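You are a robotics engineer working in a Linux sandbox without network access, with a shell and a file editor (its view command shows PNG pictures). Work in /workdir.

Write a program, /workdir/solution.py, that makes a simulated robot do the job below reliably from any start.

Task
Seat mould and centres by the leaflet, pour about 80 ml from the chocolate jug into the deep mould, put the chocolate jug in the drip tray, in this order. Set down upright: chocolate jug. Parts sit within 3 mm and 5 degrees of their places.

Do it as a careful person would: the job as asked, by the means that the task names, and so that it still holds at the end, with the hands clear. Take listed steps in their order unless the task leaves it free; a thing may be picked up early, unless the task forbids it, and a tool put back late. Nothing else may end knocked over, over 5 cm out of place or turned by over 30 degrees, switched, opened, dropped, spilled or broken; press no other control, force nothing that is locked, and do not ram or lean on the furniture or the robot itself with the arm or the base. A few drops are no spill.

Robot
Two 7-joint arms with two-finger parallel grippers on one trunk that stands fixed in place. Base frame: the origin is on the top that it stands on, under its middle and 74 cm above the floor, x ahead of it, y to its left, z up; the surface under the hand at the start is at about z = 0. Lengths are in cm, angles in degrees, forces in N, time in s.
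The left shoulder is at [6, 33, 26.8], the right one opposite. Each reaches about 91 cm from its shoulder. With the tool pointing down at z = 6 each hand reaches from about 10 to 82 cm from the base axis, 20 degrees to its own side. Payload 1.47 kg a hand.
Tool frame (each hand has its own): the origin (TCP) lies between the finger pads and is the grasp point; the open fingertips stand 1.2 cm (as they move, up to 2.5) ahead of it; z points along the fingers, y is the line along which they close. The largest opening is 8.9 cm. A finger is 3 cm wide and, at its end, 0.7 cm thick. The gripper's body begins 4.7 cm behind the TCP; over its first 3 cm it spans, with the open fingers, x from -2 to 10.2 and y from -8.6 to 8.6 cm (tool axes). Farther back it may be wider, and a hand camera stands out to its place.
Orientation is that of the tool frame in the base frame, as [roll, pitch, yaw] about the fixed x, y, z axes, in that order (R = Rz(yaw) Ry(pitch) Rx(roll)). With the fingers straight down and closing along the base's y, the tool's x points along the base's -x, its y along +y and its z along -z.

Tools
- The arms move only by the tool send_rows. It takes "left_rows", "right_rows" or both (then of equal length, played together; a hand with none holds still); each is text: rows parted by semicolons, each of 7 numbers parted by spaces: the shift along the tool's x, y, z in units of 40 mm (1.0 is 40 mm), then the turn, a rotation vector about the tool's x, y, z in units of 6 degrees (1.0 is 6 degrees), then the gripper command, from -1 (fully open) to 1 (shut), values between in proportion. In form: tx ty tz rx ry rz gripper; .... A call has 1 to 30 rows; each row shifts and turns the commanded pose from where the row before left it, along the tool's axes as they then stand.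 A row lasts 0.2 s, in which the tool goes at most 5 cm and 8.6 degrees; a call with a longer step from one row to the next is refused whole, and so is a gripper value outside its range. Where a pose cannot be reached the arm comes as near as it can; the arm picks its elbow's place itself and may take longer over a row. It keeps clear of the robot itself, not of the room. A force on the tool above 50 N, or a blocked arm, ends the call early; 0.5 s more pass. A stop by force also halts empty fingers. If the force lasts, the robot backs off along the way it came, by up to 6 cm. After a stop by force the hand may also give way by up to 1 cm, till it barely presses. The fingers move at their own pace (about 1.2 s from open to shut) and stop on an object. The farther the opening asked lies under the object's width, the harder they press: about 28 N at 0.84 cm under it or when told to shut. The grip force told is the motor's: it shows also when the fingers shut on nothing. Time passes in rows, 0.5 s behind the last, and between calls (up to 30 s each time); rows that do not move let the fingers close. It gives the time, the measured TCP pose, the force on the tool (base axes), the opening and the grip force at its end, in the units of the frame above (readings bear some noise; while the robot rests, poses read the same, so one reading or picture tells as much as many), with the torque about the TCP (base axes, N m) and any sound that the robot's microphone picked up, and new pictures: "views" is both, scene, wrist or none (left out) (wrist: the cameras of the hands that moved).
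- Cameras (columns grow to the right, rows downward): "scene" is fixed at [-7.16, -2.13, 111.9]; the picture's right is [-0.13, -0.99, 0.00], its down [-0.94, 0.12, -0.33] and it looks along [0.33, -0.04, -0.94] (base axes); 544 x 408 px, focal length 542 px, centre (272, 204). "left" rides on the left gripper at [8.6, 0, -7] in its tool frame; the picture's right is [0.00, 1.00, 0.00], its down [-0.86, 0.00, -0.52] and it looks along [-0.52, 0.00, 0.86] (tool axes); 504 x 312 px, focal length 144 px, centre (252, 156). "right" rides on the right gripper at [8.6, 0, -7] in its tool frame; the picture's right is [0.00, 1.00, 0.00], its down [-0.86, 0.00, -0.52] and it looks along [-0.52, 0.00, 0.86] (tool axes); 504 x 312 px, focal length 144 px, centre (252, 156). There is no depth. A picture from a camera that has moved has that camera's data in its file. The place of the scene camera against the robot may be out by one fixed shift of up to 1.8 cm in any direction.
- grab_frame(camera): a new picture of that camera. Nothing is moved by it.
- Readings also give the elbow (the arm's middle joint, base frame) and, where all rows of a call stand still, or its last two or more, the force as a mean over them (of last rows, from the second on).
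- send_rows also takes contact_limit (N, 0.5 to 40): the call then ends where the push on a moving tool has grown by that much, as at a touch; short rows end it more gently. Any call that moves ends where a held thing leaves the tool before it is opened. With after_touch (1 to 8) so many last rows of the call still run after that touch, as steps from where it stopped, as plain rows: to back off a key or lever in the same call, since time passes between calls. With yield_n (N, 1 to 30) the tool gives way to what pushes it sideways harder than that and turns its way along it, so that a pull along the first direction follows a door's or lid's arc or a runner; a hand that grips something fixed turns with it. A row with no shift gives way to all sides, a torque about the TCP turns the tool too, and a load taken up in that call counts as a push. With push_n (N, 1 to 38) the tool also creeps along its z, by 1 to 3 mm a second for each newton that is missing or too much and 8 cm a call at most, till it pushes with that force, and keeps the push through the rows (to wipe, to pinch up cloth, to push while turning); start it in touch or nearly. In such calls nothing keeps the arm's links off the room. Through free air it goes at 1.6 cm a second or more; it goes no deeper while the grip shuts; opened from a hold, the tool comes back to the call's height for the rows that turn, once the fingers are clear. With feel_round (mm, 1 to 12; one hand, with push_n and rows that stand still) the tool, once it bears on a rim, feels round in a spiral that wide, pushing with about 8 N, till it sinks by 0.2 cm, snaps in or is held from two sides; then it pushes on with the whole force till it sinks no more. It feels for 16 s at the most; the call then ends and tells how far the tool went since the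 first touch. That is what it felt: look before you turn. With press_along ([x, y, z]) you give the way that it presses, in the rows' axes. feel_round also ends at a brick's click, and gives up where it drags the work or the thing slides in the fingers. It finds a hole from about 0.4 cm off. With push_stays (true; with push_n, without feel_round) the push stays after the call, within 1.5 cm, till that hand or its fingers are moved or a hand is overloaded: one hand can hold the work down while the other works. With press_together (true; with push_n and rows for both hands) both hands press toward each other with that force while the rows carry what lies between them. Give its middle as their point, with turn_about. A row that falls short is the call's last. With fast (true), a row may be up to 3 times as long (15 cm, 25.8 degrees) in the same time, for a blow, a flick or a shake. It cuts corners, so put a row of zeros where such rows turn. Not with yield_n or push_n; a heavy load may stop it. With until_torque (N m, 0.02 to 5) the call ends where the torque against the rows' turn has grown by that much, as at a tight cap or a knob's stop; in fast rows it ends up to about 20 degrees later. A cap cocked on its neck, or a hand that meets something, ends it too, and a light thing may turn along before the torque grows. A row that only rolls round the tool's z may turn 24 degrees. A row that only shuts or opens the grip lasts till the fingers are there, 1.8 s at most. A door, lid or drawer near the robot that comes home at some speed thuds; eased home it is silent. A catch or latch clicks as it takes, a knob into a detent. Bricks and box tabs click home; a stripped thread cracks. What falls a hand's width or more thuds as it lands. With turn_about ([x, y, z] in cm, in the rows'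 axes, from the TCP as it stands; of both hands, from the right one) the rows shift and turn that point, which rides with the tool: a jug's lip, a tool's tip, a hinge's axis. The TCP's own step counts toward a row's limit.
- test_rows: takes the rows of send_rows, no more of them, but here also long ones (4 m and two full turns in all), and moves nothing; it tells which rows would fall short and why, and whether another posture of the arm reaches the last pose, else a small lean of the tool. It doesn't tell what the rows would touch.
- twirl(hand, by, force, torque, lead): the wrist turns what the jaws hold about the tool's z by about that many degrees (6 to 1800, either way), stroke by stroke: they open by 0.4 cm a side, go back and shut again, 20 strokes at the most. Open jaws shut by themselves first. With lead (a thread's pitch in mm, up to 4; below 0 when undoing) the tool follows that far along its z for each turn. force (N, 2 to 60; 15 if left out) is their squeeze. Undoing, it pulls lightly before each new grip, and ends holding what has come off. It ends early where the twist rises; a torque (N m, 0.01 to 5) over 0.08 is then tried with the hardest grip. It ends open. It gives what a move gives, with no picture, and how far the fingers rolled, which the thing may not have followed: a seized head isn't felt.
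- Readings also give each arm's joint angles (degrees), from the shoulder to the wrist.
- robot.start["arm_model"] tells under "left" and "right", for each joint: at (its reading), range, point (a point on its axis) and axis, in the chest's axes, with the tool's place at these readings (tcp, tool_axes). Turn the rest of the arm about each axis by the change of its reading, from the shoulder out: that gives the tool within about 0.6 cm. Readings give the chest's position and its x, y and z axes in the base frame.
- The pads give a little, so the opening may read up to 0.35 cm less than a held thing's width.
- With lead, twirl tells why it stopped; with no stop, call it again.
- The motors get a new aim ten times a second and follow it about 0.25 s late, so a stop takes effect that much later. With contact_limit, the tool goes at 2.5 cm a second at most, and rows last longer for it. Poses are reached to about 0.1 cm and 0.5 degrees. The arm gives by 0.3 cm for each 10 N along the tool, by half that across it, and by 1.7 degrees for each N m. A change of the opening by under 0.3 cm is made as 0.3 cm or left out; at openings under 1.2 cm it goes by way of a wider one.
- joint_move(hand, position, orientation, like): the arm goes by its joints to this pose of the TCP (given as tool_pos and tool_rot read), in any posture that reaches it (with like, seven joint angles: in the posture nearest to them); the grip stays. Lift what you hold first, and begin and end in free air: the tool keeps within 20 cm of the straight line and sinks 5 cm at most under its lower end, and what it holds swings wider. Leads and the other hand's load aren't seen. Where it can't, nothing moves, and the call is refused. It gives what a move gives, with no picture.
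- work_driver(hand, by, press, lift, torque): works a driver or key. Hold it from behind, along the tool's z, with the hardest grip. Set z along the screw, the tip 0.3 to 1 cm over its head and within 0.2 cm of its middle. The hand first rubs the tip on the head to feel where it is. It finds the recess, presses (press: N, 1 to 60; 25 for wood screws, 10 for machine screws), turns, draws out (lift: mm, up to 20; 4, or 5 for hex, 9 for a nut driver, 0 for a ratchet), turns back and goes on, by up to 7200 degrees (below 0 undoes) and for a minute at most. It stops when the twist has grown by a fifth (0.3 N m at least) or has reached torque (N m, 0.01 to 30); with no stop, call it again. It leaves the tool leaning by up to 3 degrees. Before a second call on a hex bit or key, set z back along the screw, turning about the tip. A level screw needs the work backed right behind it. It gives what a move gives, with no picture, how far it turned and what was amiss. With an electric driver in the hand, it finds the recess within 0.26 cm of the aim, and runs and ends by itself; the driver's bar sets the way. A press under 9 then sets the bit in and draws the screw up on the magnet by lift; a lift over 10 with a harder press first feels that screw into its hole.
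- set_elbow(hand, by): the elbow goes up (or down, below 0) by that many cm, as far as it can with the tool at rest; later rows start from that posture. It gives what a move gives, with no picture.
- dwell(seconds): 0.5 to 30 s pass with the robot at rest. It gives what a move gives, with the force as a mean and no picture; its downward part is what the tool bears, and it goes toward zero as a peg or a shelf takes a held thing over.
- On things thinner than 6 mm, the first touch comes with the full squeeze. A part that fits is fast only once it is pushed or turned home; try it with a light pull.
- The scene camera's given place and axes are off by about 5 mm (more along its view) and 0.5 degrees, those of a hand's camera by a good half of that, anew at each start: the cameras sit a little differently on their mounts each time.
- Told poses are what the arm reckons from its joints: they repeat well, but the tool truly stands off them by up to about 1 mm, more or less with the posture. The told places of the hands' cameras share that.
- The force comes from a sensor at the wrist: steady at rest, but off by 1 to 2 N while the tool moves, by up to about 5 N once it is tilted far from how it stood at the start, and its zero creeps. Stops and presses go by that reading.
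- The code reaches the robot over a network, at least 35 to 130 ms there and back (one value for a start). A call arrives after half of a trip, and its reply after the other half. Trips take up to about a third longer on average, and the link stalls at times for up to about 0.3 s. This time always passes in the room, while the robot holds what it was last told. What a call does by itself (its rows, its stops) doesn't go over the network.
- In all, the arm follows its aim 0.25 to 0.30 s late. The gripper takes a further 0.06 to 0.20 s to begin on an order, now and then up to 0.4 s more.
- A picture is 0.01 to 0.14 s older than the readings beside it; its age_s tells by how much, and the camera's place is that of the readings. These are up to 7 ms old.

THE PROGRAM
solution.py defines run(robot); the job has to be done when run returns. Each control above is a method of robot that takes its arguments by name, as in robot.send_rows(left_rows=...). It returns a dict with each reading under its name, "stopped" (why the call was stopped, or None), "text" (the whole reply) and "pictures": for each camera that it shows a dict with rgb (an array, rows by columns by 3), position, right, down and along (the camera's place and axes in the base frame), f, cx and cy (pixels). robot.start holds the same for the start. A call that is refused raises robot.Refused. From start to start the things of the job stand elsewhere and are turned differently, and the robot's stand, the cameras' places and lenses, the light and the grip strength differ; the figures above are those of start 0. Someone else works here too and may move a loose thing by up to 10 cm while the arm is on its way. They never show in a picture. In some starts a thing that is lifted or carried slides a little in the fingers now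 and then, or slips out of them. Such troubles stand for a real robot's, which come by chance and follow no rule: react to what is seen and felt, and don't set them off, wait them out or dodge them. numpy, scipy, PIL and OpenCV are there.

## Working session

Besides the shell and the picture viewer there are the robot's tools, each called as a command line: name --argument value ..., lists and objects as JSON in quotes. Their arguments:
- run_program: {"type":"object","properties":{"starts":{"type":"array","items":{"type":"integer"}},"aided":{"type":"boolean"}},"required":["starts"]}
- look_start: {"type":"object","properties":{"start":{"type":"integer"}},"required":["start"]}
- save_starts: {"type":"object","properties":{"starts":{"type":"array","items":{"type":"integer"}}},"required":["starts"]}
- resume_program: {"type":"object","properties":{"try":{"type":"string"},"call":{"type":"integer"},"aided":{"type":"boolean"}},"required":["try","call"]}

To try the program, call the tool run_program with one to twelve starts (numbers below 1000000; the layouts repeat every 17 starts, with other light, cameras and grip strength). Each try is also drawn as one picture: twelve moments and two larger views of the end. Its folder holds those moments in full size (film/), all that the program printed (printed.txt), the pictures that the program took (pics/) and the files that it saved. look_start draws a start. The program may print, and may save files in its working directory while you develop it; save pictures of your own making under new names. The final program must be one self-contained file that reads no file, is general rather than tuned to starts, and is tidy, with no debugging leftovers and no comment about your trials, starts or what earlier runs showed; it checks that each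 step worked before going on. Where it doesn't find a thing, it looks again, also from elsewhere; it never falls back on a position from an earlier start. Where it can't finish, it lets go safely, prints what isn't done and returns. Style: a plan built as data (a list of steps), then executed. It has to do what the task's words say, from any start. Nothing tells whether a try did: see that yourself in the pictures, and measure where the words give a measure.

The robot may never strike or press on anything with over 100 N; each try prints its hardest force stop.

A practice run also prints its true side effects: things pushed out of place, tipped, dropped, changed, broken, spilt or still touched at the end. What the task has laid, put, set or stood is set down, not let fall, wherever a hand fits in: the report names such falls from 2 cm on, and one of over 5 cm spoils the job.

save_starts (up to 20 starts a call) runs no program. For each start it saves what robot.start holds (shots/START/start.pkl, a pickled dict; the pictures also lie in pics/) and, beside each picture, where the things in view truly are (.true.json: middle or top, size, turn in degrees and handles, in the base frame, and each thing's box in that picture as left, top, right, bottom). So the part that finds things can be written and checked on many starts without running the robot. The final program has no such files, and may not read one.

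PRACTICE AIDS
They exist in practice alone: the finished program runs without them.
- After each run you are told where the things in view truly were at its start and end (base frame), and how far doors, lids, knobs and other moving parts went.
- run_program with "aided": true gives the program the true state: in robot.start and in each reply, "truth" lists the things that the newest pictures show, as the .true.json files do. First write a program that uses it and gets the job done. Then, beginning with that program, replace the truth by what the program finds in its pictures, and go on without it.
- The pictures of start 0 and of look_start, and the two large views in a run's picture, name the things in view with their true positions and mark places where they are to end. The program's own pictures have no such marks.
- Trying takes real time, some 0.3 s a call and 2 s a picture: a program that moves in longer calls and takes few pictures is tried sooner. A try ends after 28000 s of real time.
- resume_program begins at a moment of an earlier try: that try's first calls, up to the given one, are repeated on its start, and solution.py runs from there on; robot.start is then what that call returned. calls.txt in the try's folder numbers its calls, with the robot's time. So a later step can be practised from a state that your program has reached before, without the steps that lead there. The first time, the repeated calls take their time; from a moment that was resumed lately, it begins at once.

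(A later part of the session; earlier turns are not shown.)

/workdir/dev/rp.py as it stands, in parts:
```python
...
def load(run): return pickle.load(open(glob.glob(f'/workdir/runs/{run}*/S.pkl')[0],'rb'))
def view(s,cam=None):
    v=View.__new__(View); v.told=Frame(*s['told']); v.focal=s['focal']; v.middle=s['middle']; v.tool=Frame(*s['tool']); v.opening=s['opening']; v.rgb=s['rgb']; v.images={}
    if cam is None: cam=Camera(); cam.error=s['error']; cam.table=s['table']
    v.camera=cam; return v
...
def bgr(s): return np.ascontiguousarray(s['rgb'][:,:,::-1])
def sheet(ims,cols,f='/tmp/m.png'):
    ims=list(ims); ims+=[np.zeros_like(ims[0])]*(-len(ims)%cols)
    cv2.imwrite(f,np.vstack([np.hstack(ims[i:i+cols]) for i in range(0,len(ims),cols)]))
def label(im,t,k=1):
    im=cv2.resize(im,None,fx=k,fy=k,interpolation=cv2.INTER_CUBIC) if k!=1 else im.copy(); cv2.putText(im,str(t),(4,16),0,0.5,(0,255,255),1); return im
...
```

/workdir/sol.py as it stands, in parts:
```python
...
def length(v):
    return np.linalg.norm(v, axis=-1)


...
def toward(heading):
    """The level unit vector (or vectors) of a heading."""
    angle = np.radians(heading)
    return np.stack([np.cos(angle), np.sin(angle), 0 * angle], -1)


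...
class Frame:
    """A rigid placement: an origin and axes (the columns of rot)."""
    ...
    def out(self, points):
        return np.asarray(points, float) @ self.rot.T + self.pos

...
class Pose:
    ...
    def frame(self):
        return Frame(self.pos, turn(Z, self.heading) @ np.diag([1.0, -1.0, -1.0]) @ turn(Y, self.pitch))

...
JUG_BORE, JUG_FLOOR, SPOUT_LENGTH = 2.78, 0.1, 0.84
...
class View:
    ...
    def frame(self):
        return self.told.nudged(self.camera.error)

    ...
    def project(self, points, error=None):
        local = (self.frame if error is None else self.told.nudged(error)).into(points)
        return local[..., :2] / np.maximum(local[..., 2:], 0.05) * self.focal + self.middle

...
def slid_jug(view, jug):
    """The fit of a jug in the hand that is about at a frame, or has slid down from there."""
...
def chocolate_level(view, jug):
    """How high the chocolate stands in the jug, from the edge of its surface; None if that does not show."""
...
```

View /workdir/runs/040_start314/film.png

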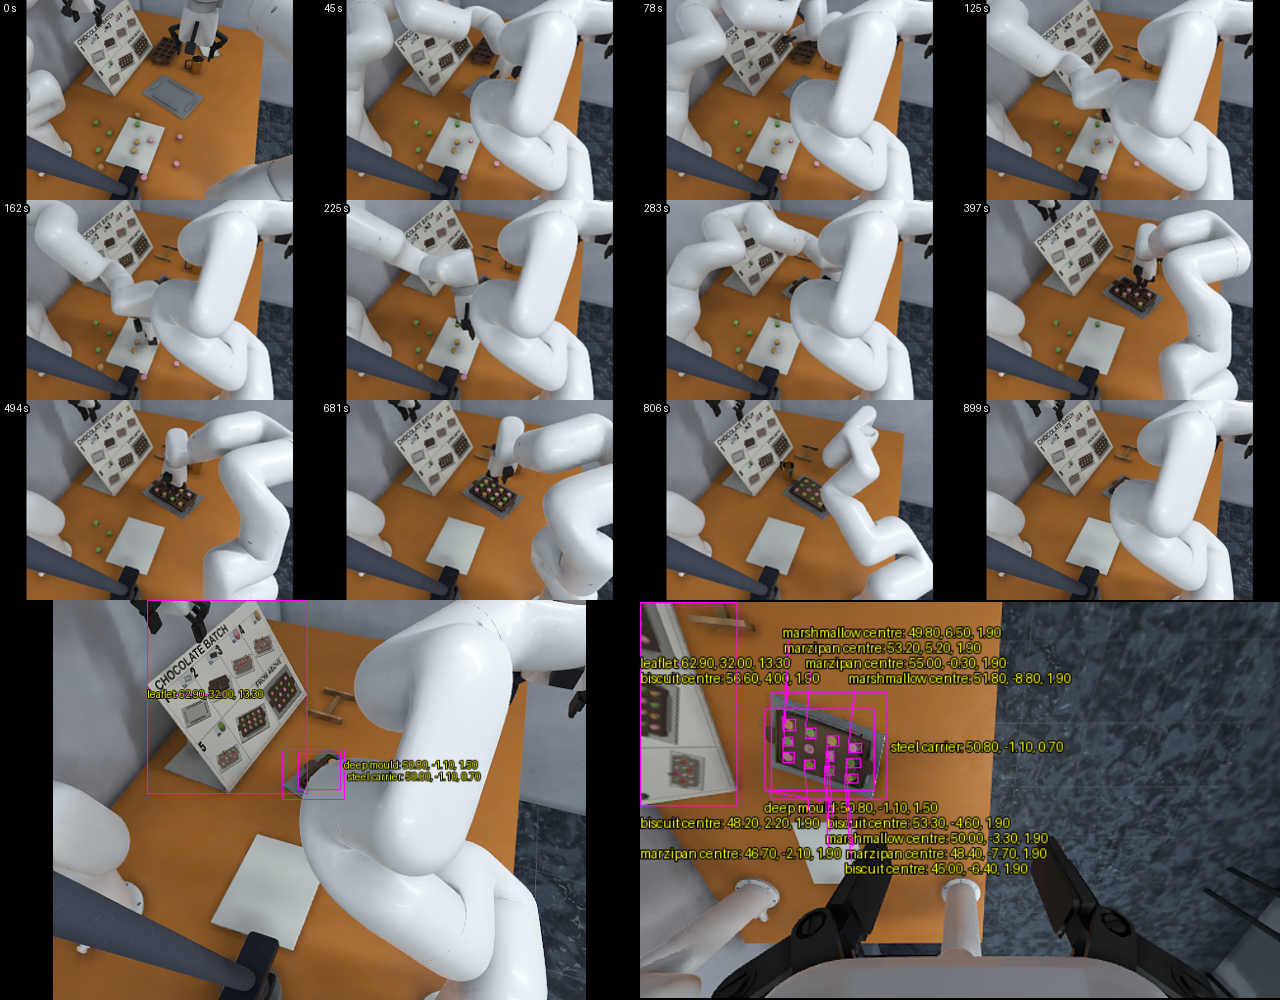

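```bash
cd /workdir && cat dev/rp.py; grep -n "look\|sight\|tilt_keep" runs/040_start314/log.txt | tail -60 | cut -c1-170
```

```text
"""replay helpers for S.pkl written by dev/log.py"""
import pickle,sys,glob,os
from sol import *
np.set_printoptions(suppress=True,precision=2,linewidth=200)
def load(run): return pickle.load(open(glob.glob(f'/workdir/runs/{run}*/S.pkl')[0],'rb'))
def view(s,cam=None):
    v=View.__new__(View); v.told=Frame(*s['told']); v.focal=s['focal']; v.middle=s['middle']; v.tool=Frame(*s['tool']); v.opening=s['opening']; v.rgb=s['rgb']; v.images={}
    if cam is None: cam=Camera(); cam.error=s['error']; cam.table=s['table']
    v.camera=cam; return v
def true(s,name,pos=None):
    c=[t for t in s['truth'] or [] if name in t['name']]
    return c[0] if pos is None else min(c,key=lambda t:apart(t.get('centre',t.get('top')),pos))
class Fake:
    class Refused(Exception): pass
    def __init__(s,n=0): s.start=pickle.load(open(f'/workdir/shots/{n}/start.pkl','rb'))
def bench_at(s,n=0):
    b=Bench(Fake(n))
    for name,pos,rot in s['things']: b.things.append(Thing(name,Frame(pos,rot),PARTS.get(name,(MOULD_REST,) if name=='rest' else (CENTRE,))))
    return b
def bgr(s): return np.ascontiguousarray(s['rgb'][:,:,::-1])
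def sheet(ims,cols,f='/tmp/m.png'):
    ims=list(ims); ims+=[np.zeros_like(ims[0])]*(-len(ims)%cols)
    cv2.imwrite(f,np.vstack([np.hstack(ims[i:i+cols]) for i in range(0,len(ims),cols)]))
def label(im,t,k=1):
    im=cv2.resize(im,None,fx=k,fy=k,interpolation=cv2.INTER_CUBIC) if k!=1 else im.copy(); cv2.putText(im,str(t),(4,16),0,0.5,(0,255,255),1); return im
def crop(s,p,r=40,k=3,t=''):
    u,v=view(s).project(np.array(p,float)).round().astype(int); im=cv2.copyMakeBorder(bgr(s),300,300,300,300,0); u=np.clip(u,-200,700);v=np.clip(v,-200,500)
    return label(im[v+300-r:v+300+r,u+300-r:u+300+r],t,k)
class Sim:
    """kinematic stand-in for the robot: prints what is asked"""
    class Refused(Exception): pass
    def __init__(s,run):
        s.start=pickle.load(open(glob.glob(f'/workdir/runs/{run}*/start.pkl')[0],'rb')); s.quiet=False
    def put(s,arm,q):
        f=arm.model.tools(np.array(q,float)[None])[0]; h=arm.hand
        r={f'{h}_tool_pos':f.pos,f'{h}_tool_rot':Rotation.from_matrix(f.rot).as_euler('xyz',degrees=True),f'{h}_joint angles':np.array(q,float),'stopped':None}
        s.b.readings.update(r); return r
    def joint_move(s,hand,position,orientation,like):
        a=s.b.arms[hand=='right']; p=Pose.of(a.model.tools(np.array(like)[None])[0])
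        if not s.quiet: print(' joint',hand,np.round(like).astype(int),p.pos,f'h{p.heading:.0f} p{p.pitch:.0f} stray {a.stray(a.posture,np.array(like)):.1f}')
        return s.put(a,like)
    def send_rows(s,left_rows=None,right_rows=None,**k):
        a=s.b.arms[left_rows is None]; f=a.frame; fs=[]
        for r in (left_rows or right_rows).split(';'):
            v=np.array(r.split(),float); f=f.nudged(np.r_[v[:3]*4,v[3:6]*6]); fs.append(f)
        q=a.model.track(a.posture,fs)[-1]; p=Pose.of(f)
        if not s.quiet: print(' rows',a.hand,len(fs),q.round().astype(int),p.pos,f'h{p.heading:.0f} p{p.pitch:.0f}')
        return s.put(a,q)
    def dwell(s,seconds): return {}
def world(run,i):
    """bench as it stood at view i of a run, the other arm at home"""
    s=load(run)[i]; r=Sim(run); b=r.b=Bench(r)
    for name,pos,rot in s['things']: b.things.append(Thing(name,Frame(pos,rot),PARTS.get(name,(MOULD_REST,) if name=='rest' else (CENTRE,))))
    b.fixtures+=[Thing('wall',Frame(*w),(WALL,)) for w in s['walls']]
    b.table=Thing('table',Frame(*s['top'][:2]),(Prism(*s['top'][2:],-1.,0.),))
    for a in b.arms:
        if a.hand==s['hand']: r.put(a,s['q']); b.active=a; a.asked=s['opening']
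        else: r.put(a,a.easiest(a.home)[0])
    return b,b.active,s
663: 742.3     sight s0.81/131 [54.78  6.72  6.06] t41 moved[-0.04  0.05  0.03] true [54.1  5.3 10.3] t41
665: 743.8   #432 look 122 sight_jug<_sjw<check_jug
666: 743.8     sight s0.74/131 [54.89  6.97  6.52] t53 moved[-0.02  0.06  0.06] true [53.8  4.8 10.3] t53
672: 770.0   #438 look 123 sight_jug<_sjw<check_jug
673: 770.0     sight s0.81/135 [55.01  7.13  5.94] t38 moved[0.02 0.06 0.01] true [54.4  5.9 10.2] t38
675: 772.6   #440 look 124 sight_jug<_sjw<check_jug
676: 772.6     sight s0.83/135 [56.49  9.81  5.67] t29 moved[-0.01  0.07 -0.01] true [56.1  9.2 10.1] t29
678: 775.1   #442 look 125 sight_jug<_sjw<check_jug
679: 775.1     sight s0.79/134 [57.76 12.55  5.21] t20 moved[0.   0.03 0.01] true [57.7 12.6  9.6] t20
681: 777.7   #444 look 126 sight_jug<_sjw<check_jug
682: 777.7     sight s0.71/132 [59.15 15.08  4.73] t11 moved[-0.01  0.03  0.01] true [59.5 15.7  9.1] t11
684: 779.3   #446 look 127 sight_jug<_sjw<check_jug
685: 779.3     sight s0.72/133 [58.67 14.34  4.2 ] t0 moved[-0.01  0.03  0.02] true [59.4 15.7  8.3] t0
687: 783.0   #448 look 128 pour<carry_out<carry_out
690: 783.0   #449 look 129 sight_jug<_sjw<measure_jug
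691: 783.0     sight s0.72/132 [58.66 14.33  4.2 ] t0 moved[-0.01  0.02  0.02] true [59.4 15.7  8.3] t0
693: 785.1   #451 look 130 sight_jug<_sjw<check_jug
694: 785.1     sight s0.69/133 [58.64 14.29  2.54] t0 moved[ 0.01  0.   -0.04] true [59.3 15.7  6.7] t0
696: 788.7   #453 look 131 sight_jug<_sjw<measure_jug
697: 788.7     sight s0.70/134 [58.69 14.19  0.05] t0 moved[ 0.02  0.   -0.05] true [59.4 15.6  4.3] t0
703: 798.3   #459 look 132 observe<locate<jug_is_in_tray
710: 806.5   #462 look 133 observe<locate<stand_jug_in_tray
714: 811.2   #465 look 134 observe<locate<take_jug
724: 828.4   #472 look 135 grip_jug<take_jug<stand_jug_in_tray
727: 833.0   #474 look 136 grip_jug<take_jug<stand_jug_in_tray
731: 836.6   #477 look 137 sight_jug<_sjw<measure_jug
732: 836.6     sight s0.81/150 [58.52 14.01 -0.03] t0 moved[-0.06 -0.02 -0.17] true [59.3 15.6  4.3] t0
735: 841.0   #480 look 138 sight_jug<_sjw<check_jug
736: 841.0     sight s0.83/151 [58.46 14.06  4.39] t0 moved[-0.02  0.04  0.02] true [59.3 15.6  8.6] t0
738: 843.6   #482 look 139 sight_jug<_sjw<check_jug
739: 843.6     sight s0.85/151 [61.6  11.41  4.34] t0 moved[-0.01  0.03  0.  ] true [62.6 12.8  8.6] t0
741: 846.1   #484 look 140 sight_jug<_sjw<check_jug
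742: 846.1     sight s0.86/149 [64.48  8.79  4.31] t0 moved[-0.01  0.    0.01] true [65.7 10.1  8.6] t0
744: 848.7   #486 look 141 sight_jug<_sjw<check_jug
745: 848.7     sight s0.84/149 [67.63  6.23  4.33] t0 moved[-0.04 -0.01 -0.01] true [69.1  7.3  8.6] t0
747: 851.3   #488 look 142 sight_jug<_sjw<check_jug
748: 851.3     sight s0.84/151 [70.62  3.61  4.28] t0 moved[-0.03  0.01 -0.03] true [72.2  4.5  8.6] t0
750: 853.9   #490 look 143 sight_jug<_sjw<check_jug
751: 853.9     sight s0.84/149 [73.68  1.03  4.32] t0 moved[-0.03 -0.01  0.  ] true [75.3  1.7  8.6] t0
753: 856.4   #492 look 144 sight_jug<_sjw<check_jug
754: 856.4     sight s0.84/149 [76.67 -1.56  4.26] t0 moved[-0.02 -0.03 -0.  ] true [78.4 -1.1  8.5] t0
756: 859.0   #494 look 145 sight_jug<_sjw<check_jug
757: 859.0     sight s0.82/148 [79.78 -4.24  4.37] t0 moved[-0.04 -0.03  0.02] true [81.6 -4.1  8.7] t0
759: 861.6   #496 look 146 sight_jug<_sjw<check_jug
760: 861.6     sight s0.81/150 [82.76 -6.75  4.34] t0 moved[-0.04  0.01 -0.02] true [84.6 -6.8  8.6] t0
762: 864.1   #498 look 147 sight_jug<_sjw<check_jug
763: 864.1     sight s0.78/148 [85.83 -9.34  4.34] t0 moved[-0.05 -0.    0.01] true [87.6 -9.6  8.6] t0
765: 866.3   #500 look 148 sight_jug<_sjw<check_jug
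766: 866.3     sight s0.73/150 [ 88.06 -11.27   4.31] t0 moved[-0.02 -0.04 -0.  ] true [ 89.8 -11.7   8.6] t0
768: 868.0   #502 look 149 sight_jug<_sjw<check_jug
769: 868.0     sight s0.69/148 [ 88.11 -11.3    2.57] t0 moved[-0.03 -0.04 -0.  ] true [ 89.9 -11.8   6.9] t0
771: 869.4   #504 look 150 sight_jug<_sjw<check_jug
772: 869.4     sight s0.69/148 [ 88.09 -11.31   2.57] t0 moved[-0.03 -0.03 -0.  ] true [ 89.9 -11.8   6.9] t0
774: 873.4   #506 look 151 sight_jug<_sjw<measure_jug
775: 873.4     sight s0.69/148 [ 88.26 -11.3    0.4 ] t0 moved[-0.04 -0.02  0.  ] true [ 90.  -11.7   4.7] t0
779: 879.8   #510 look 152 observe<locate<jug_is_in_tray
786: 881.4   #512 look 153 observe<locate<gauge
791: 883.1   #514 look 154 observe<gauge<g
796: 888.6   #518 look 155 observe<gauge<g
801: 890.3   #520 look 156 observe<locate<jug_is_in_tray
```

```bash
cd /workdir && ./py - <<'E'
from rp import *
ims=[]
for run in ('040_start314','040_start311','040_start306'):
    S=load(run)
    for i,s in enumerate(S):
        if s['tag'].startswith('observe<gauge'):
            j=[t for t in s['things'] if t[0]=='jug'][0]; jug=Frame(j[1],j[2]); v=view(s)
            F=slid_jug(v,jug); lev=chocolate_level(v,F.frame)
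            im=bgr(s); im=np.clip((im/255.)**0.6*255,0,255).astype(np.uint8)
            k=4; u,w=v.project(jug.out(4*Z)).round().astype(int); r=48
            im=cv2.resize(im[w-r:w+r,u-r:u+r],None,fx=k,fy=k,interpolation=cv2.INTER_CUBIC)
            if lev is not None:
                for p in v.project(F.frame.out(JUG_BORE*toward(np.arange(0,360,20))+lev*Z)):
                    cv2.circle(im,tuple(((p-(u-r,w-r)+0.5)*k-0.5).round().astype(int)),1,(0,255,0),-1)
            print(run,i,F.frame.pos-jug.pos,round(F.support,2),lev, length(v.frame.pos-jug.out(8.5*Z)))
            ims.append(label(im,f'{run[-3:]} {i} {lev:.2f}'))
sheet(ims,4)
E
```

```text
040_start314 101 [ 0.   -0.02 -0.05] 0.95 4.08 10.818609702427324
040_start314 102 [ 0.   0.  -0.2] 0.83 4.08 10.151985674591005
040_start314 154 [ 0.06  0.01 -0.07] 0.72 0.48 10.790015661205302
040_start314 155 [-0.08 -0.03 -0.45] 0.74 0.28 10.088613489758394
040_start311 111 [-0.02  0.   -0.02] 0.96 4.08 11.188709254145342
040_start311 112 [-0.04 -0.02 -0.  ] 0.93 4.12 10.717180141080972
040_start311 156 [0.03 0.01 0.04] 0.76 1.0 11.26273903344216
040_start311 157 [0.03 0.02 0.03] 0.8 0.96 10.798245783887872
040_start306 104 [-0.   -0.02  0.01] 0.95 4.16 10.6654415628476
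040_start306 105 [-0.01 -0.02 -0.01] 0.88 4.08 10.13771008181893
040_start306 171 [-0.   -0.01 -0.05] 0.72 0.88 10.706139402417302
040_start306 172 [ 0.03 -0.02  0.  ] 0.77 0.72 10.299015684494881
```

View /tmp/m.png

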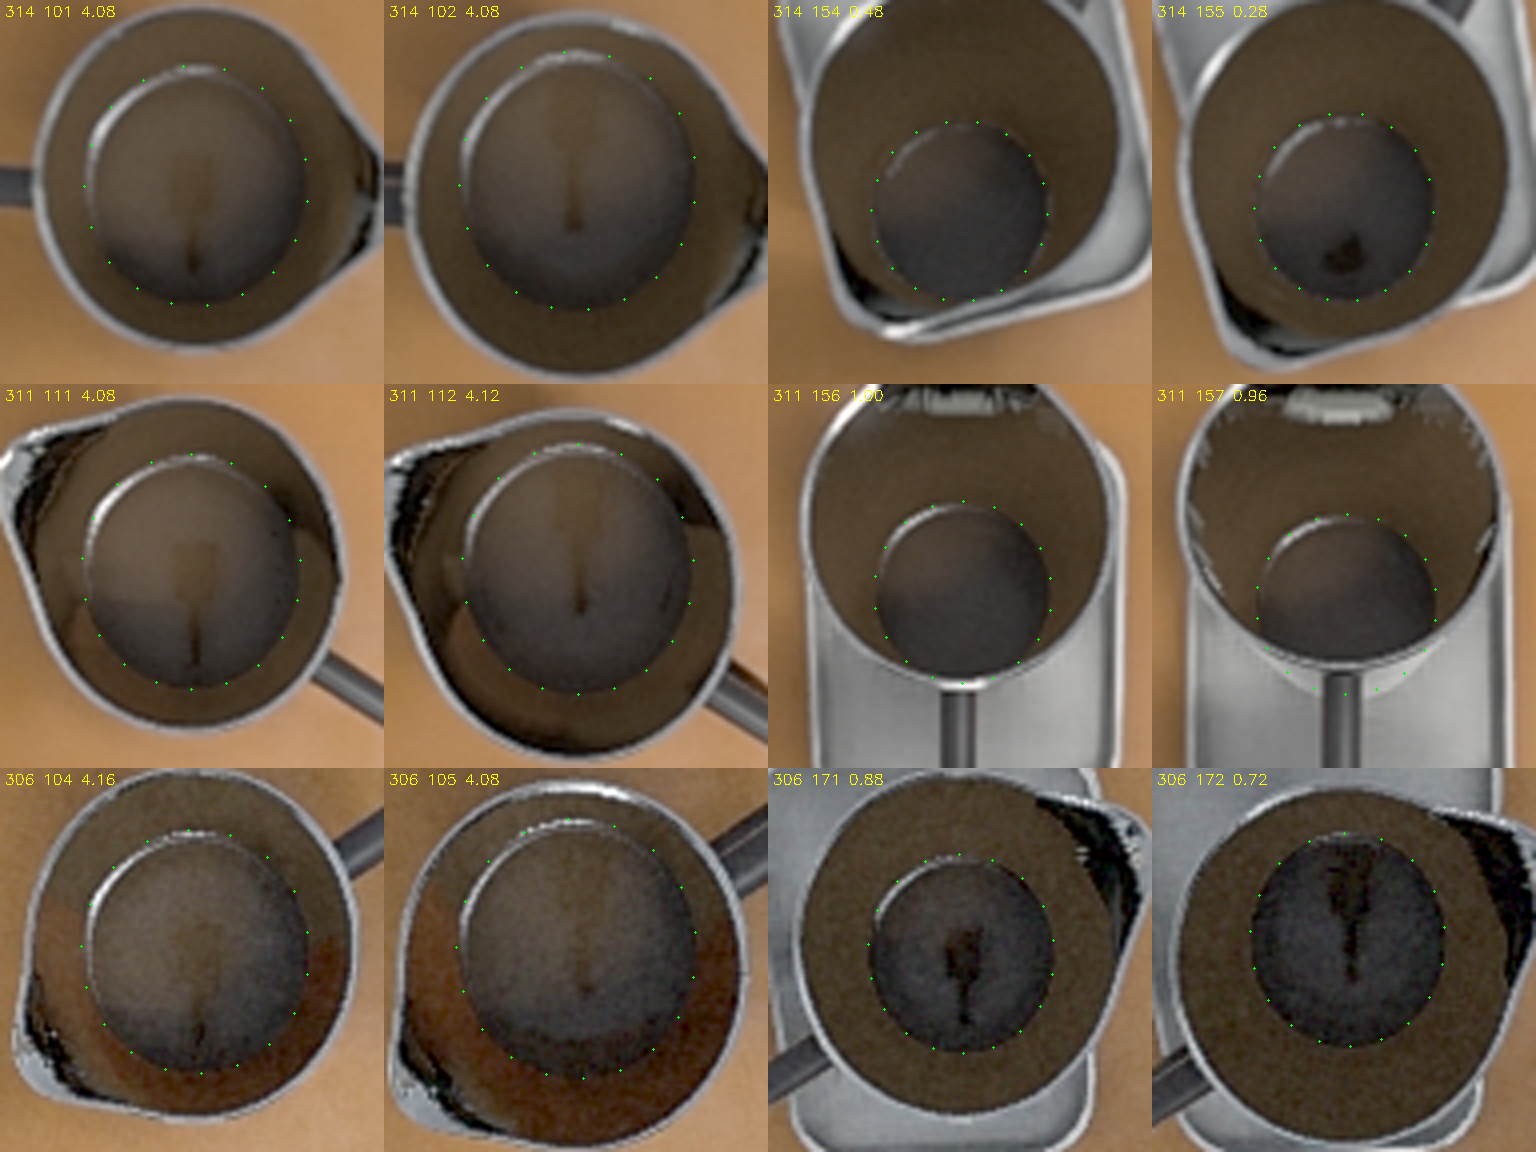

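```bash
cd /workdir && cat runs/0{29,3*,40}_*/printed.txt 2>/dev/null | grep -v "^real\|All done\|^About" | sed -E 's/in row [0-9], place [0-9]//; s/(marzipan|biscuit|marshmallow)/X/g; s/(left|right)/H/g; s/row [0-9]+/row N/; s/\[.*\]//' | cut -c1-130 | sort | uniq -c | sort -rn | head -50
```

```text
     17    hold 
     12 seat a X centre : the X centre cannot be made out
     10 seat a X centre : the X centre is not to be seen where it was
      9 seat a X centre : the H arm was stopped: stopped in row N (H hand): the held thing H the tool; the commanded pose is now the measu
      8 H_tool_rot: 
      8 H_tool_pos: 
      5 seat a X centre : the X centre is not where it should be between the fingers
      5 seat a X centre : the H arm finds no clear way to 
      5 H_wrist_torque: 
      5 H_joint angles: 
      5 H_elbow: 
      5 H_contact_force: 
      4 stand the jug in the drip tray: the jug cannot be made out
      4 seat a X centre : the H arm fell short of 
      4 pour 80 ml into the mould: the jug has slid in the hand
      3 tray: the jug has slid in the hand
      3 stand the jug in the drip tray: the jug has slid in the hand
      3 seat a X centre : the X centre is not between the fingers
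      3 pred 
      3 H_opening: 2.71
      3 
      2 stand the jug in the drip tray: the jug did not come to rest where it should
      2 poured about 81 ml
      2 pour: the jug has slid in the hand
      2 pour 80 ml into the mould: the jug is not where it was
      2 Traceback (most recent call last):
      2 TILT 89.9
      2 TILT 87
      2 TILT 78
      2 H_mean force: 
      2 H_grasp_force: 0.1
      2 H_grasp_force: 0.0
      2   at 89.9 
      2   File "<frozen runpy>", line 88, in _run_code
      2   File "<frozen runpy>", line 203, in _run_module_as_main
      2     got = runpy.run_path("solution.py")(Robot())
      1 tare t 1419.7 mean 0.664 sd 0.11 
      1 tare 0.09 0.11 
      1 t: 754.9
      1 t: 750.9
      1 t: 746.8
      1 t: 694.0
      1 start 744.4  None
      1 stand the jug in the drip tray: the jug is not where it was
      1 stand the jug in the drip tray: the H arm did not get through: stopped (H hand): the force on the tool passed its limit at 61 N (t
      1 seat a X centre : the X is not in the H hand
      1 seat a X centre : the X centre is no longer where it was
      1 rest 756.5  None
      1 rest 752.4  None
```

run_program --starts '[341,342,347,349,350,354,355,356]' --aided true

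```text
start 341: the program ran to its end; ended at 786 s after 477 calls; force stops 0; side effects: none; picture: runs/041_start341/film.png
truly, at the start (base frame, cm): steel carrier middle [27.8, -8.6, 0.7], turned 170.0 degrees; deep mould middle [48.8, -34.1, 3.0], turned -89.0 degrees; marshmallow centre middle [22.7, 33.8, 1.8], turned -74.0 degrees; biscuit centre middle [27.7, 35.3, 1.8], turned -74.0 degrees; marzipan centre middle [34.6, 43.0, 1.0], turned 10.0 degrees; biscuit centre middle [32.7, 31.0, 1.8], turned -95.0 degrees; marzipan centre middle [60.2, 20.1, 1.0], turned 32.0 degrees; marshmallow centre middle [24.1, 28.8, 1.8], turned -74.0 degrees; marshmallow centre middle [25.5, 23.8, 1.8], turned -74.0 degrees; marzipan centre middle [36.7, 27.7, 1.8], turned 47.0 degrees; biscuit centre middle [31.2, 21.6, 1.8], turned 42.0 degrees; marzipan centre middle [46.3, -1.0, 1.0], turned -177.0 degrees; biscuit centre middle [42.7, 10.5, 1.0], turned 117.0 degrees; marshmallow centre middle [26.2, 16.0, 1.8], turned 142.0 degrees; chocolate jug middle [35.2, -27.1, 4.3], turned -128.0 degrees; drip tray top [27.4, -47.9, 0.4], turned -114.0 degrees
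truly, at the end (base frame, cm): steel carrier middle [27.8, -8.6, 0.7], turned 170.0 degrees; deep mould middle [27.9, -8.6, 1.5], turned -9.0 degrees; marshmallow centre middle [35.2, -6.1, 1.9], turned -119.0 degrees; biscuit centre middle [21.8, -3.9, 1.9], turned -89.0 degrees; marzipan centre middle [26.2, -4.7, 1.9], turned -42.0 degrees; biscuit centre middle [30.7, -5.4, 1.9], turned -110.0 degrees; marzipan centre middle [21.2, -7.5, 1.9], turned 31.0 degrees; marshmallow centre middle [25.8, -8.2, 1.9], turned -89.0 degrees; marshmallow centre middle [30.3, -8.9, 1.9], turned -101.0 degrees; marzipan centre middle [34.7, -9.6, 1.9], turned 18.0 degrees; biscuit centre middle [25.1, -11.8, 1.9], turned 28.0 degrees; marzipan centre middle [29.6, -12.5, 1.9], turned -177.0 degrees; biscuit centre middle [34.0, -13.2, 1.9], turned 87.0 degrees; marshmallow centre middle [20.7, -10.9, 1.9], turned 127.0 degrees; chocolate jug middle [27.0, -48.5, 4.7], turned -125.0 degrees; mould rest middle [48.9, -34.0, 1.0], turned -89.0 degrees
About 85 of 99 ml are poured.
All done.
real 1422 cpu 80 pics 145

start 342: the program ran to its end; ended at 946 s after 601 calls; force stops 0; side effects: none; picture: runs/041_start342/film.png
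truly, at the start (base frame, cm): steel carrier middle [27.9, 4.9, 0.7], turned 144.0 degrees; deep mould middle [50.8, -27.2, 3.0], turned -107.0 degrees; marshmallow centre middle [29.2, 44.5, 1.0], turned 80.0 degrees; biscuit centre middle [40.4, 42.3, 1.8], turned -88.0 degrees; marzipan centre middle [48.3, 45.6, 1.8], turned 91.0 degrees; biscuit centre middle [40.5, 37.1, 1.8], turned -88.0 degrees; marzipan centre middle [54.4, 42.8, 1.0], turned 17.0 degrees; marshmallow centre middle [29.6, 35.8, 1.0], turned 91.0 degrees; marshmallow centre middle [34.6, 30.2, 1.8], turned 37.0 degrees; marzipan centre middle [51.7, 30.6, 1.0], turned -95.0 degrees; biscuit centre middle [40.7, 31.9, 1.8], turned -88.0 degrees; marzipan centre middle [50.8, 9.7, 1.0], turned -22.0 degrees; biscuit centre middle [43.1, 24.6, 1.8], turned 169.0 degrees; marshmallow centre middle [35.2, 24.2, 1.8], turned -171.0 degrees; chocolate jug middle [21.4, -17.0, 4.3], turned 179.0 degrees; drip tray top [29.9, -35.8, 0.4], turned -54.0 degrees
truly, at the end (base frame, cm): steel carrier middle [27.9, 4.9, 0.7], turned 144.0 degrees; deep mould middle [27.8, 4.8, 1.5], turned -35.0 degrees; marshmallow centre middle [35.4, 3.7, 1.9], turned -41.0 degrees; biscuit centre middle [24.4, 11.7, 1.9], turned -143.0 degrees; marzipan centre middle [22.3, 8.8, 1.9], turned 16.0 degrees; biscuit centre middle [31.8, 6.3, 1.9], turned -148.0 degrees; marzipan centre middle [28.1, 9.0, 1.9], turned -43.0 degrees; marshmallow centre middle [26.0, 6.2, 1.9], turned -11.0 degrees; marshmallow centre middle [29.8, 3.5, 1.9], turned 25.0 degrees; marzipan centre middle [33.3, 0.7, 1.9], turned -166.0 degrees; biscuit centre middle [24.0, 3.2, 1.9], turned -149.0 degrees; marzipan centre middle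 [27.6, 0.5, 1.9], turned -51.0 degrees; biscuit centre middle [31.3, -2.1, 1.9], turned 125.0 degrees; marshmallow centre middle [20.2, 5.9, 1.9], turned -171.0 degrees; chocolate jug middle [30.4, -35.3, 4.7], turned 49.0 degrees; drip tray top [29.9, -35.8, 0.4], turned -54.0 degrees
seat a biscuit centre in row 3, place 4: the left arm was stopped: stopped in row 7 (left hand): the held thing left the tool; the commanded pose is now the measured one
seat a biscuit centre in row 3, place 4: the biscuit centre is not to be seen where it was
About 81 of 95 ml are poured.
All done.
real 1525 cpu 85 pics 173

start 347: the program ran to its end; ended at 785 s after 508 calls; force stops 0; side effects: none; picture: runs/041_start347/film.png
truly, at the start (base frame, cm): steel carrier middle [32.6, -0.7, 0.7], turned -75.0 degrees; deep mould middle [45.8, -30.9, 3.0], turned -86.0 degrees; marshmallow centre middle [25.7, 35.3, 1.8], turned 129.0 degrees; biscuit centre middle [33.7, 40.7, 1.8], turned -173.0 degrees; marzipan centre middle [55.1, 39.0, 1.0], turned 115.0 degrees; biscuit centre middle [36.6, 31.2, 1.8], turned 86.0 degrees; marzipan centre middle [41.0, 34.2, 1.8], turned 9.0 degrees; marshmallow centre middle [27.4, 29.5, 1.8], turned 47.0 degrees; marshmallow centre middle [30.3, 24.9, 1.8], turned -164.0 degrees; marzipan centre middle [53.8, 27.1, 1.0], turned -1.0 degrees; biscuit centre middle [42.5, 27.0, 1.8], turned 105.0 degrees; marzipan centre middle [51.8, 11.8, 1.0], turned -87.0 degrees; biscuit centre middle [38.9, 22.9, 1.8], turned -60.0 degrees; marshmallow centre middle [30.7, 15.8, 1.0], turned -55.0 degrees; chocolate jug middle [31.2, -23.3, 4.3], turned 82.0 degrees; drip tray top [22.4, -39.6, 0.4], turned -56.0 degrees
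truly, at the end (base frame, cm): steel carrier middle [32.6, -0.7, 0.7], turned -75.0 degrees; deep mould middle [32.6, -0.6, 1.5], turned -75.0 degrees; marshmallow centre middle [37.9, -6.3, 1.9], turned 99.0 degrees; biscuit centre middle [34.3, 6.9, 1.9], turned 123.0 degrees; marzipan centre middle [35.5, 2.6, 1.9], turned 69.0 degrees; biscuit centre middle [36.8, -1.9, 1.9], turned 41.0 degrees; marzipan centre middle [30.9, 6.0, 1.9], turned -36.0 degrees; marshmallow centre middle [32.0, 1.7, 1.9], turned 33.0 degrees; marshmallow centre middle [33.3, -2.8, 1.9], turned -179.0 degrees; marzipan centre middle [34.5, -7.3, 1.9], turned -46.0 degrees; biscuit centre middle [28.5, 0.7, 1.9], turned 61.0 degrees; marzipan centre middle [29.9, -3.8, 1.9], turned -117.0 degrees; biscuit centre middle [31.0, -8.2, 1.9], turned -75.0 degrees; marshmallow centre middle [27.3, 5.1, 1.9], turned -7.0 degrees; chocolate jug middle [23.0, -39.0, 4.7], turned 43.0 degrees; drip tray top [22.4, -39.6, 0.4], turned -56.0 degrees
About 80 of 97 ml are poured.
All done.
real 1282 cpu 66 pics 154

start 349: the program ran to its end; ended at 738 s after 475 calls; force stops 0; side effects: none; picture: runs/041_start349/film.png
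truly, at the start (base frame, cm): steel carrier middle [28.2, 4.2, 0.7], turned 169.0 degrees; deep mould middle [50.2, -25.6, 3.0], turned -77.0 degrees; marshmallow centre middle [42.4, 49.3, 1.0], turned -44.0 degrees; biscuit centre middle [42.2, 44.5, 1.8], turned 74.0 degrees; marzipan centre middle [59.4, 40.0, 1.0], turned 2.0 degrees; biscuit centre middle [39.9, 38.6, 1.8], turned -3.0 degrees; marzipan centre middle [46.7, 37.6, 1.8], turned -66.0 degrees; marshmallow centre middle [34.8, 36.6, 1.8], turned -90.0 degrees; marshmallow centre middle [34.8, 31.4, 1.8], turned -90.0 degrees; marzipan centre middle [57.5, 28.7, 1.0], turned -130.0 degrees; biscuit centre middle [40.0, 31.4, 1.8], turned -90.0 degrees; marzipan centre middle [58.1, 10.9, 1.0], turned 155.0 degrees; biscuit centre middle [48.9, 11.5, 1.0], turned 135.0 degrees; marshmallow centre middle [34.2, 24.9, 1.8], turned -16.0 degrees; chocolate jug middle [27.6, -20.6, 4.3], turned -1.0 degrees; drip tray top [27.6, -37.3, 0.4], turned -56.0 degrees
truly, at the end (base frame, cm): steel carrier middle [28.2, 4.2, 0.7], turned 169.0 degrees; deep mould middle [28.1, 4.3, 1.5], turned -11.0 degrees; marshmallow centre middle [35.5, 6.4, 1.9], turned -119.0 degrees; biscuit centre middle [22.1, 9.1, 1.9], turned -1.0 degrees; marzipan centre middle [26.6, 8.2, 1.9], turned -58.0 degrees; biscuit centre middle [31.1, 7.4, 1.9], turned -63.0 degrees; marzipan centre middle [21.4, 5.7, 1.9], turned -141.0 degrees; marshmallow centre middle [25.8, 4.8, 1.9], turned -151.0 degrees; marshmallow centre middle [30.2, 3.8, 1.9], turned -104.0 degrees; marzipan centre middle [34.7, 2.8, 1.9], turned -175.0 degrees; biscuit centre middle [25.1, 1.3, 1.9], turned -151.0 degrees; marzipan centre middle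 [29.6, 0.2, 1.9], turned 110.0 degrees; biscuit centre middle [34.0, -0.6, 1.9], turned 104.0 degrees; marshmallow centre middle [20.6, 2.1, 1.9], turned -15.0 degrees; chocolate jug middle [28.2, -36.7, 4.7], turned 47.0 degrees; drip tray top [27.6, -37.4, 0.4], turned -56.0 degrees
seat the mould on the carrier: the mould does not sit squarely on the carrier
About 82 of 99 ml are poured.
All done.
real 1143 cpu 62 pics 152

start 350: the program ran to its end; ended at 1041 s after 698 calls; force stops 0; side effects: none; picture: runs/041_start350/film.png
truly, at the start (base frame, cm): steel carrier middle [30.2, 7.7, 0.7], turned -87.0 degrees; deep mould middle [41.5, -31.1, 3.0], turned -92.0 degrees; marshmallow centre middle [21.1, 48.7, 1.0], turned 27.0 degrees; biscuit centre middle [37.5, 52.9, 1.0], turned -112.0 degrees; marzipan centre middle [39.6, 47.3, 1.0], turned 0.0 degrees; biscuit centre middle [35.4, 36.7, 1.8], turned -92.0 degrees; marzipan centre middle [40.6, 36.5, 1.8], turned -92.0 degrees; marshmallow centre middle [16.2, 28.4, 1.0], turned 77.0 degrees; marshmallow centre middle [20.4, 34.6, 1.0], turned 39.0 degrees; marzipan centre middle [43.4, 32.1, 1.8], turned 24.0 degrees; biscuit centre middle [32.4, 31.1, 1.8], turned 38.0 degrees; marzipan centre middle [40.1, 27.6, 1.8], turned -162.0 degrees; biscuit centre middle [32.2, 25.0, 1.8], turned -159.0 degrees; marshmallow centre middle [16.8, 23.8, 1.0], turned 47.0 degrees; chocolate jug middle [23.0, -18.2, 4.3], turned -90.0 degrees; drip tray top [24.9, -35.6, 0.4], turned -87.0 degrees
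truly, at the end (base frame, cm): steel carrier middle [30.2, 7.7, 0.7], turned -87.0 degrees; deep mould middle [30.3, 7.7, 1.5], turned -87.0 degrees; marshmallow centre middle [34.4, 1.1, 1.9], turned -67.0 degrees; biscuit centre middle [33.5, 14.8, 1.9], turned 162.0 degrees; marzipan centre middle [33.8, 10.3, 1.9], turned -171.0 degrees; biscuit centre middle [34.0, 5.6, 1.9], turned -138.0 degrees; marzipan centre middle [29.9, 14.6, 1.9], turned -137.0 degrees; marshmallow centre middle [30.4, 5.5, 1.9], turned 112.0 degrees; marshmallow centre middle [30.1, 10.1, 1.9], turned 25.0 degrees; marzipan centre middle [30.7, 0.9, 1.9], turned -22.0 degrees; biscuit centre middle [26.5, 9.8, 1.9], turned 38.0 degrees; marzipan centre middle [26.8, 5.3, 1.9], turned 154.0 degrees; biscuit centre middle [27.0, 0.6, 1.9], turned -175.0 degrees; marshmallow centre middle [26.4, 14.5, 1.9], turned 114.0 degrees; chocolate jug middle [23.2, 52.9, 4.3], turned 125.0 degrees; drip tray top [24.9, -35.6, 0.4], turned -87.0 degrees
seat a biscuit centre in row 3, place 4: the left arm was stopped: stopped in row 5 (left hand): the held thing left the tool; the commanded pose is now the measured one
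seat a marzipan centre in row 3, place 3: the left arm was stopped: stopped in row 1 (left hand): the held thing left the tool; the commanded pose is now the measured one
pour 80 ml into the mould: the left arm was stopped: stopped in row 5 (left hand): the force on the tool changed by as much as was asked; the commanded pose now lies on the row's line, as far along as the tool got
pour 80 ml into the mould: the mould is not where it was
pour 80 ml into the mould: the mould is out of reach
pour 80 ml into the mould: the mould is out of reach
pour 80 ml into the mould: the mould is out of reach
pour 80 ml into the mould: the mould is out of reach
pour 80 ml into the mould: the mould is out of reach
pour 80 ml into the mould: the mould is out of reach
pour 80 ml into the mould: the mould is out of reach
pour 80 ml into the mould: the mould is out of reach
Not done: pour 80 ml into the mould; stand the jug in the drip tray; check the amount and top it up if need be; check that the jug is in the drip tray
real 1430 cpu 123 pics 221

start 354: the program ran to its end; ended at 951 s after 590 calls; force stops 0; side effects: none; picture: runs/041_start354/film.png
truly, at the start (base frame, cm): steel carrier middle [26.2, -2.4, 0.7], turned 7.0 degrees; deep mould middle [46.1, -28.0, 3.0], turned -99.0 degrees; marshmallow centre middle [38.5, 44.1, 1.0], turned 86.0 degrees; biscuit centre middle [32.2, 36.5, 1.8], turned 81.0 degrees; marzipan centre middle [52.0, 34.0, 1.0], turned 97.0 degrees; biscuit centre middle [34.0, 31.5, 1.8], turned -22.0 degrees; marzipan centre middle [37.2, 29.3, 1.8], turned -89.0 degrees; marshmallow centre middle [23.4, 37.5, 1.0], turned -116.0 degrees; marshmallow centre middle [22.5, 29.2, 1.8], turned 38.0 degrees; marzipan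 centre middle [47.8, 29.4, 1.0], turned -137.0 degrees; biscuit centre middle [30.7, 23.6, 1.8], turned 42.0 degrees; marzipan centre middle [30.1, 14.8, 1.8], turned 80.0 degrees; biscuit centre middle [23.6, 20.3, 1.8], turned -95.0 degrees; marshmallow centre middle [15.5, 22.9, 1.0], turned 59.0 degrees; chocolate jug middle [24.9, -23.4, 4.3], turned 47.0 degrees; drip tray top [21.5, -42.2, 0.4], turned -62.0 degrees
truly, at the end (base frame, cm): steel carrier middle [26.2, -2.4, 0.7], turned 7.0 degrees; deep mould middle [26.2, -2.3, 1.5], turned 7.0 degrees; marshmallow centre middle [32.6, 2.1, 1.9], turned 12.0 degrees; biscuit centre middle [18.9, 0.6, 1.9], turned 7.0 degrees; marzipan centre middle [32.9, -1.4, 1.9], turned -104.0 degrees; marzipan centre middle [19.3, -3.1, 1.9], turned 164.0 degrees; biscuit centre middle [24.3, -6.1, 1.9], turned 26.0 degrees; marzipan centre middle [28.8, -5.5, 1.9], turned 65.0 degrees; biscuit centre middle [33.4, -5.1, 1.9], turned -126.0 degrees; marshmallow centre middle [19.8, -6.7, 1.9], turned -160.0 degrees; chocolate jug middle [22.0, -41.6, 4.7], turned 42.0 degrees; drip tray top [21.5, -42.2, 0.4], turned -62.0 degrees; mould rest middle [46.1, -28.0, 1.0], turned -99.0 degrees; white board middle [29.6, 27.2, 0.4], turned -119.0 degrees; leaflet middle [65.3, -5.5, 13.3], turned -89.0 degrees
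seat a marshmallow centre in row 2, place 3: the marshmallow centre is not where it should be between the fingers
seat a marshmallow centre in row 2, place 3: the marshmallow centre is not to be seen where it was
About 92 of 96 ml are poured.
All done.
real 1519 cpu 80 pics 176

start 355: the program ran to its end; ended at 800 s after 511 calls; force stops 0; side effects: none; picture: runs/041_start355/film.png
truly, at the start (base frame, cm): steel carrier middle [21.8, -6.8, 0.7], turned -161.0 degrees; deep mould middle [45.1, -33.0, 3.0], turned -90.0 degrees; marshmallow centre middle [45.2, 36.2, 1.0], turned -173.0 degrees; biscuit centre middle [34.8, 43.1, 1.0], turned -174.0 degrees; marzipan centre middle [54.2, 30.4, 1.8], turned 8.0 degrees; biscuit centre middle [48.2, 24.3, 1.8], turned 103.0 degrees; marzipan centre middle [55.3, 22.5, 1.8], turned 150.0 degrees; marshmallow centre middle [16.5, 30.2, 1.0], turned 26.0 degrees; marshmallow centre middle [25.3, 12.3, 1.0], turned -15.0 degrees; marzipan centre middle [54.5, 18.4, 1.8], turned 108.0 degrees; biscuit centre middle [49.6, 20.2, 1.8], turned -147.0 degrees; marzipan centre middle [53.6, 11.1, 1.8], turned 57.0 degrees; biscuit centre middle [33.7, 11.2, 1.0], turned -146.0 degrees; marshmallow centre middle [23.7, 19.1, 1.0], turned -70.0 degrees; chocolate jug middle [31.3, -25.5, 4.3], turned 106.0 degrees; drip tray top [23.2, -42.2, 0.4], turned -103.0 degrees
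truly, at the end (base frame, cm): steel carrier middle [21.8, -6.8, 0.7], turned -161.0 degrees; deep mould middle [21.8, -6.9, 1.5], turned 19.0 degrees; marshmallow centre middle [27.2, -1.3, 1.9], turned 129.0 degrees; biscuit centre middle [14.3, -5.7, 1.9], turned 97.0 degrees; marzipan centre middle [18.5, -4.2, 1.9], turned -72.0 degrees; marzipan centre middle [15.4, -9.1, 1.9], turned 90.0 degrees; marshmallow centre middle [19.8, -7.6, 1.9], turned 62.0 degrees; marshmallow centre middle [16.6, -12.4, 1.9], turned -46.0 degrees; marzipan centre middle [28.3, -4.6, 1.9], turned 62.0 degrees; biscuit centre middle [20.9, -11.0, 1.9], turned 154.0 degrees; marzipan centre middle [25.2, -9.5, 1.9], turned 43.0 degrees; biscuit centre middle [29.4, -8.2, 1.9], turned -161.0 degrees; chocolate jug middle [23.0, -41.5, 4.7], turned 103.0 degrees; drip tray top [23.3, -42.2, 0.4], turned -103.0 degrees; mould rest middle [45.1, -33.0, 1.0], turned -90.0 degrees; white board middle [46.9, 21.1, 0.4], turned -93.0 degrees
seat a marzipan centre in row 3, place 3: the left arm was stopped: stopped in row 9 (left hand): the held thing left the tool; the commanded pose is now the measured one
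seat a marzipan centre in row 3, place 3: the marzipan centre is not to be seen where it was
About 81 of 94 ml are poured.
All done.
real 1247 cpu 59 pics 146

start 356: the program ran to its end; ended at 1204 s after 684 calls; force stops 0; side effects: none; picture: runs/041_start356/film.png
truly, at the start (base frame, cm): steel carrier middle [28.1, -4.0, 0.7], turned 4.0 degrees; deep mould middle [41.4, -31.9, 3.0], turned -86.0 degrees; marshmallow centre middle [26.3, 43.4, 1.0], turned -171.0 degrees; biscuit centre middle [30.5, 38.3, 1.8], turned -83.0 degrees; marzipan centre middle [36.8, 44.7, 1.0], turned -168.0 degrees; biscuit centre middle [31.1, 33.1, 1.8], turned -83.0 degrees; marzipan centre middle [44.7, 25.9, 1.0], turned 6.0 degrees; marshmallow centre middle [23.1, 29.4, 1.8], turned -100.0 degrees; marshmallow centre middle [28.5, 24.8, 1.8], turned 109.0 degrees; marzipan centre middle [49.5, 24.8, 1.0], turned -153.0 degrees; biscuit centre middle [31.7, 27.9, 1.8], turned -83.0 degrees; marzipan centre middle [40.5, 8.8, 1.0], turned 99.0 degrees; biscuit centre middle [44.4, 3.1, 1.0], turned -147.0 degrees; marshmallow centre middle [33.4, 10.0, 1.0], turned -96.0 degrees; chocolate jug middle [21.5, -23.4, 4.3], turned 59.0 degrees; drip tray top [23.5, -38.7, 0.4], turned -61.0 degrees
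truly, at the end (base frame, cm): steel carrier middle [28.1, -4.0, 0.7], turned 4.0 degrees; deep mould middle [28.0, -4.1, 1.5], turned 4.0 degrees; marshmallow centre middle [34.7, 0.0, 1.9], turned -120.0 degrees; biscuit centre middle [20.9, -1.0, 1.9], turned -159.0 degrees; marzipan centre middle [25.5, -0.7, 1.9], turned -47.0 degrees; biscuit centre middle [30.0, -0.4, 1.9], turned -98.0 degrees; marzipan centre middle [34.9, -3.6, 1.9], turned -39.0 degrees; marshmallow centre middle [25.7, -4.2, 1.9], turned -113.0 degrees; marshmallow centre middle [30.3, -3.9, 1.9], turned 94.0 degrees; marzipan centre middle [21.2, -4.8, 1.9], turned 146.0 degrees; biscuit centre middle [25.9, -7.9, 1.9], turned -98.0 degrees; marzipan centre middle [30.6, -7.6, 1.9], turned 68.0 degrees; biscuit centre middle [35.1, -7.2, 1.9], turned -163.0 degrees; marshmallow centre middle [21.4, -8.2, 1.9], turned -91.0 degrees; chocolate jug middle [23.6, -37.9, 4.7], turned 75.0 degrees; drip tray top [23.5, -38.7, 0.4], turned -61.0 degrees
seat a marshmallow centre in row 1, place 4: the marshmallow centre is no longer where it was
seat a marshmallow centre in row 1, place 4: the marshmallow centre is not to be seen where it was
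seat a marshmallow centre in row 3, place 1: the marshmallow did not come to rest where it should
seat a marshmallow centre in row 3, place 1: the marshmallow is not in the left hand
seat a marshmallow centre in row 3, place 1: the marshmallow did not come to rest where it should
seat a marshmallow centre in row 3, place 1: the marshmallow did not come to rest where it should
seat a marshmallow centre in row 3, place 1: the marshmallow is not in the left hand
About 91 of 96 ml are poured.
All done.
real 2023 cpu 165 pics 184
```

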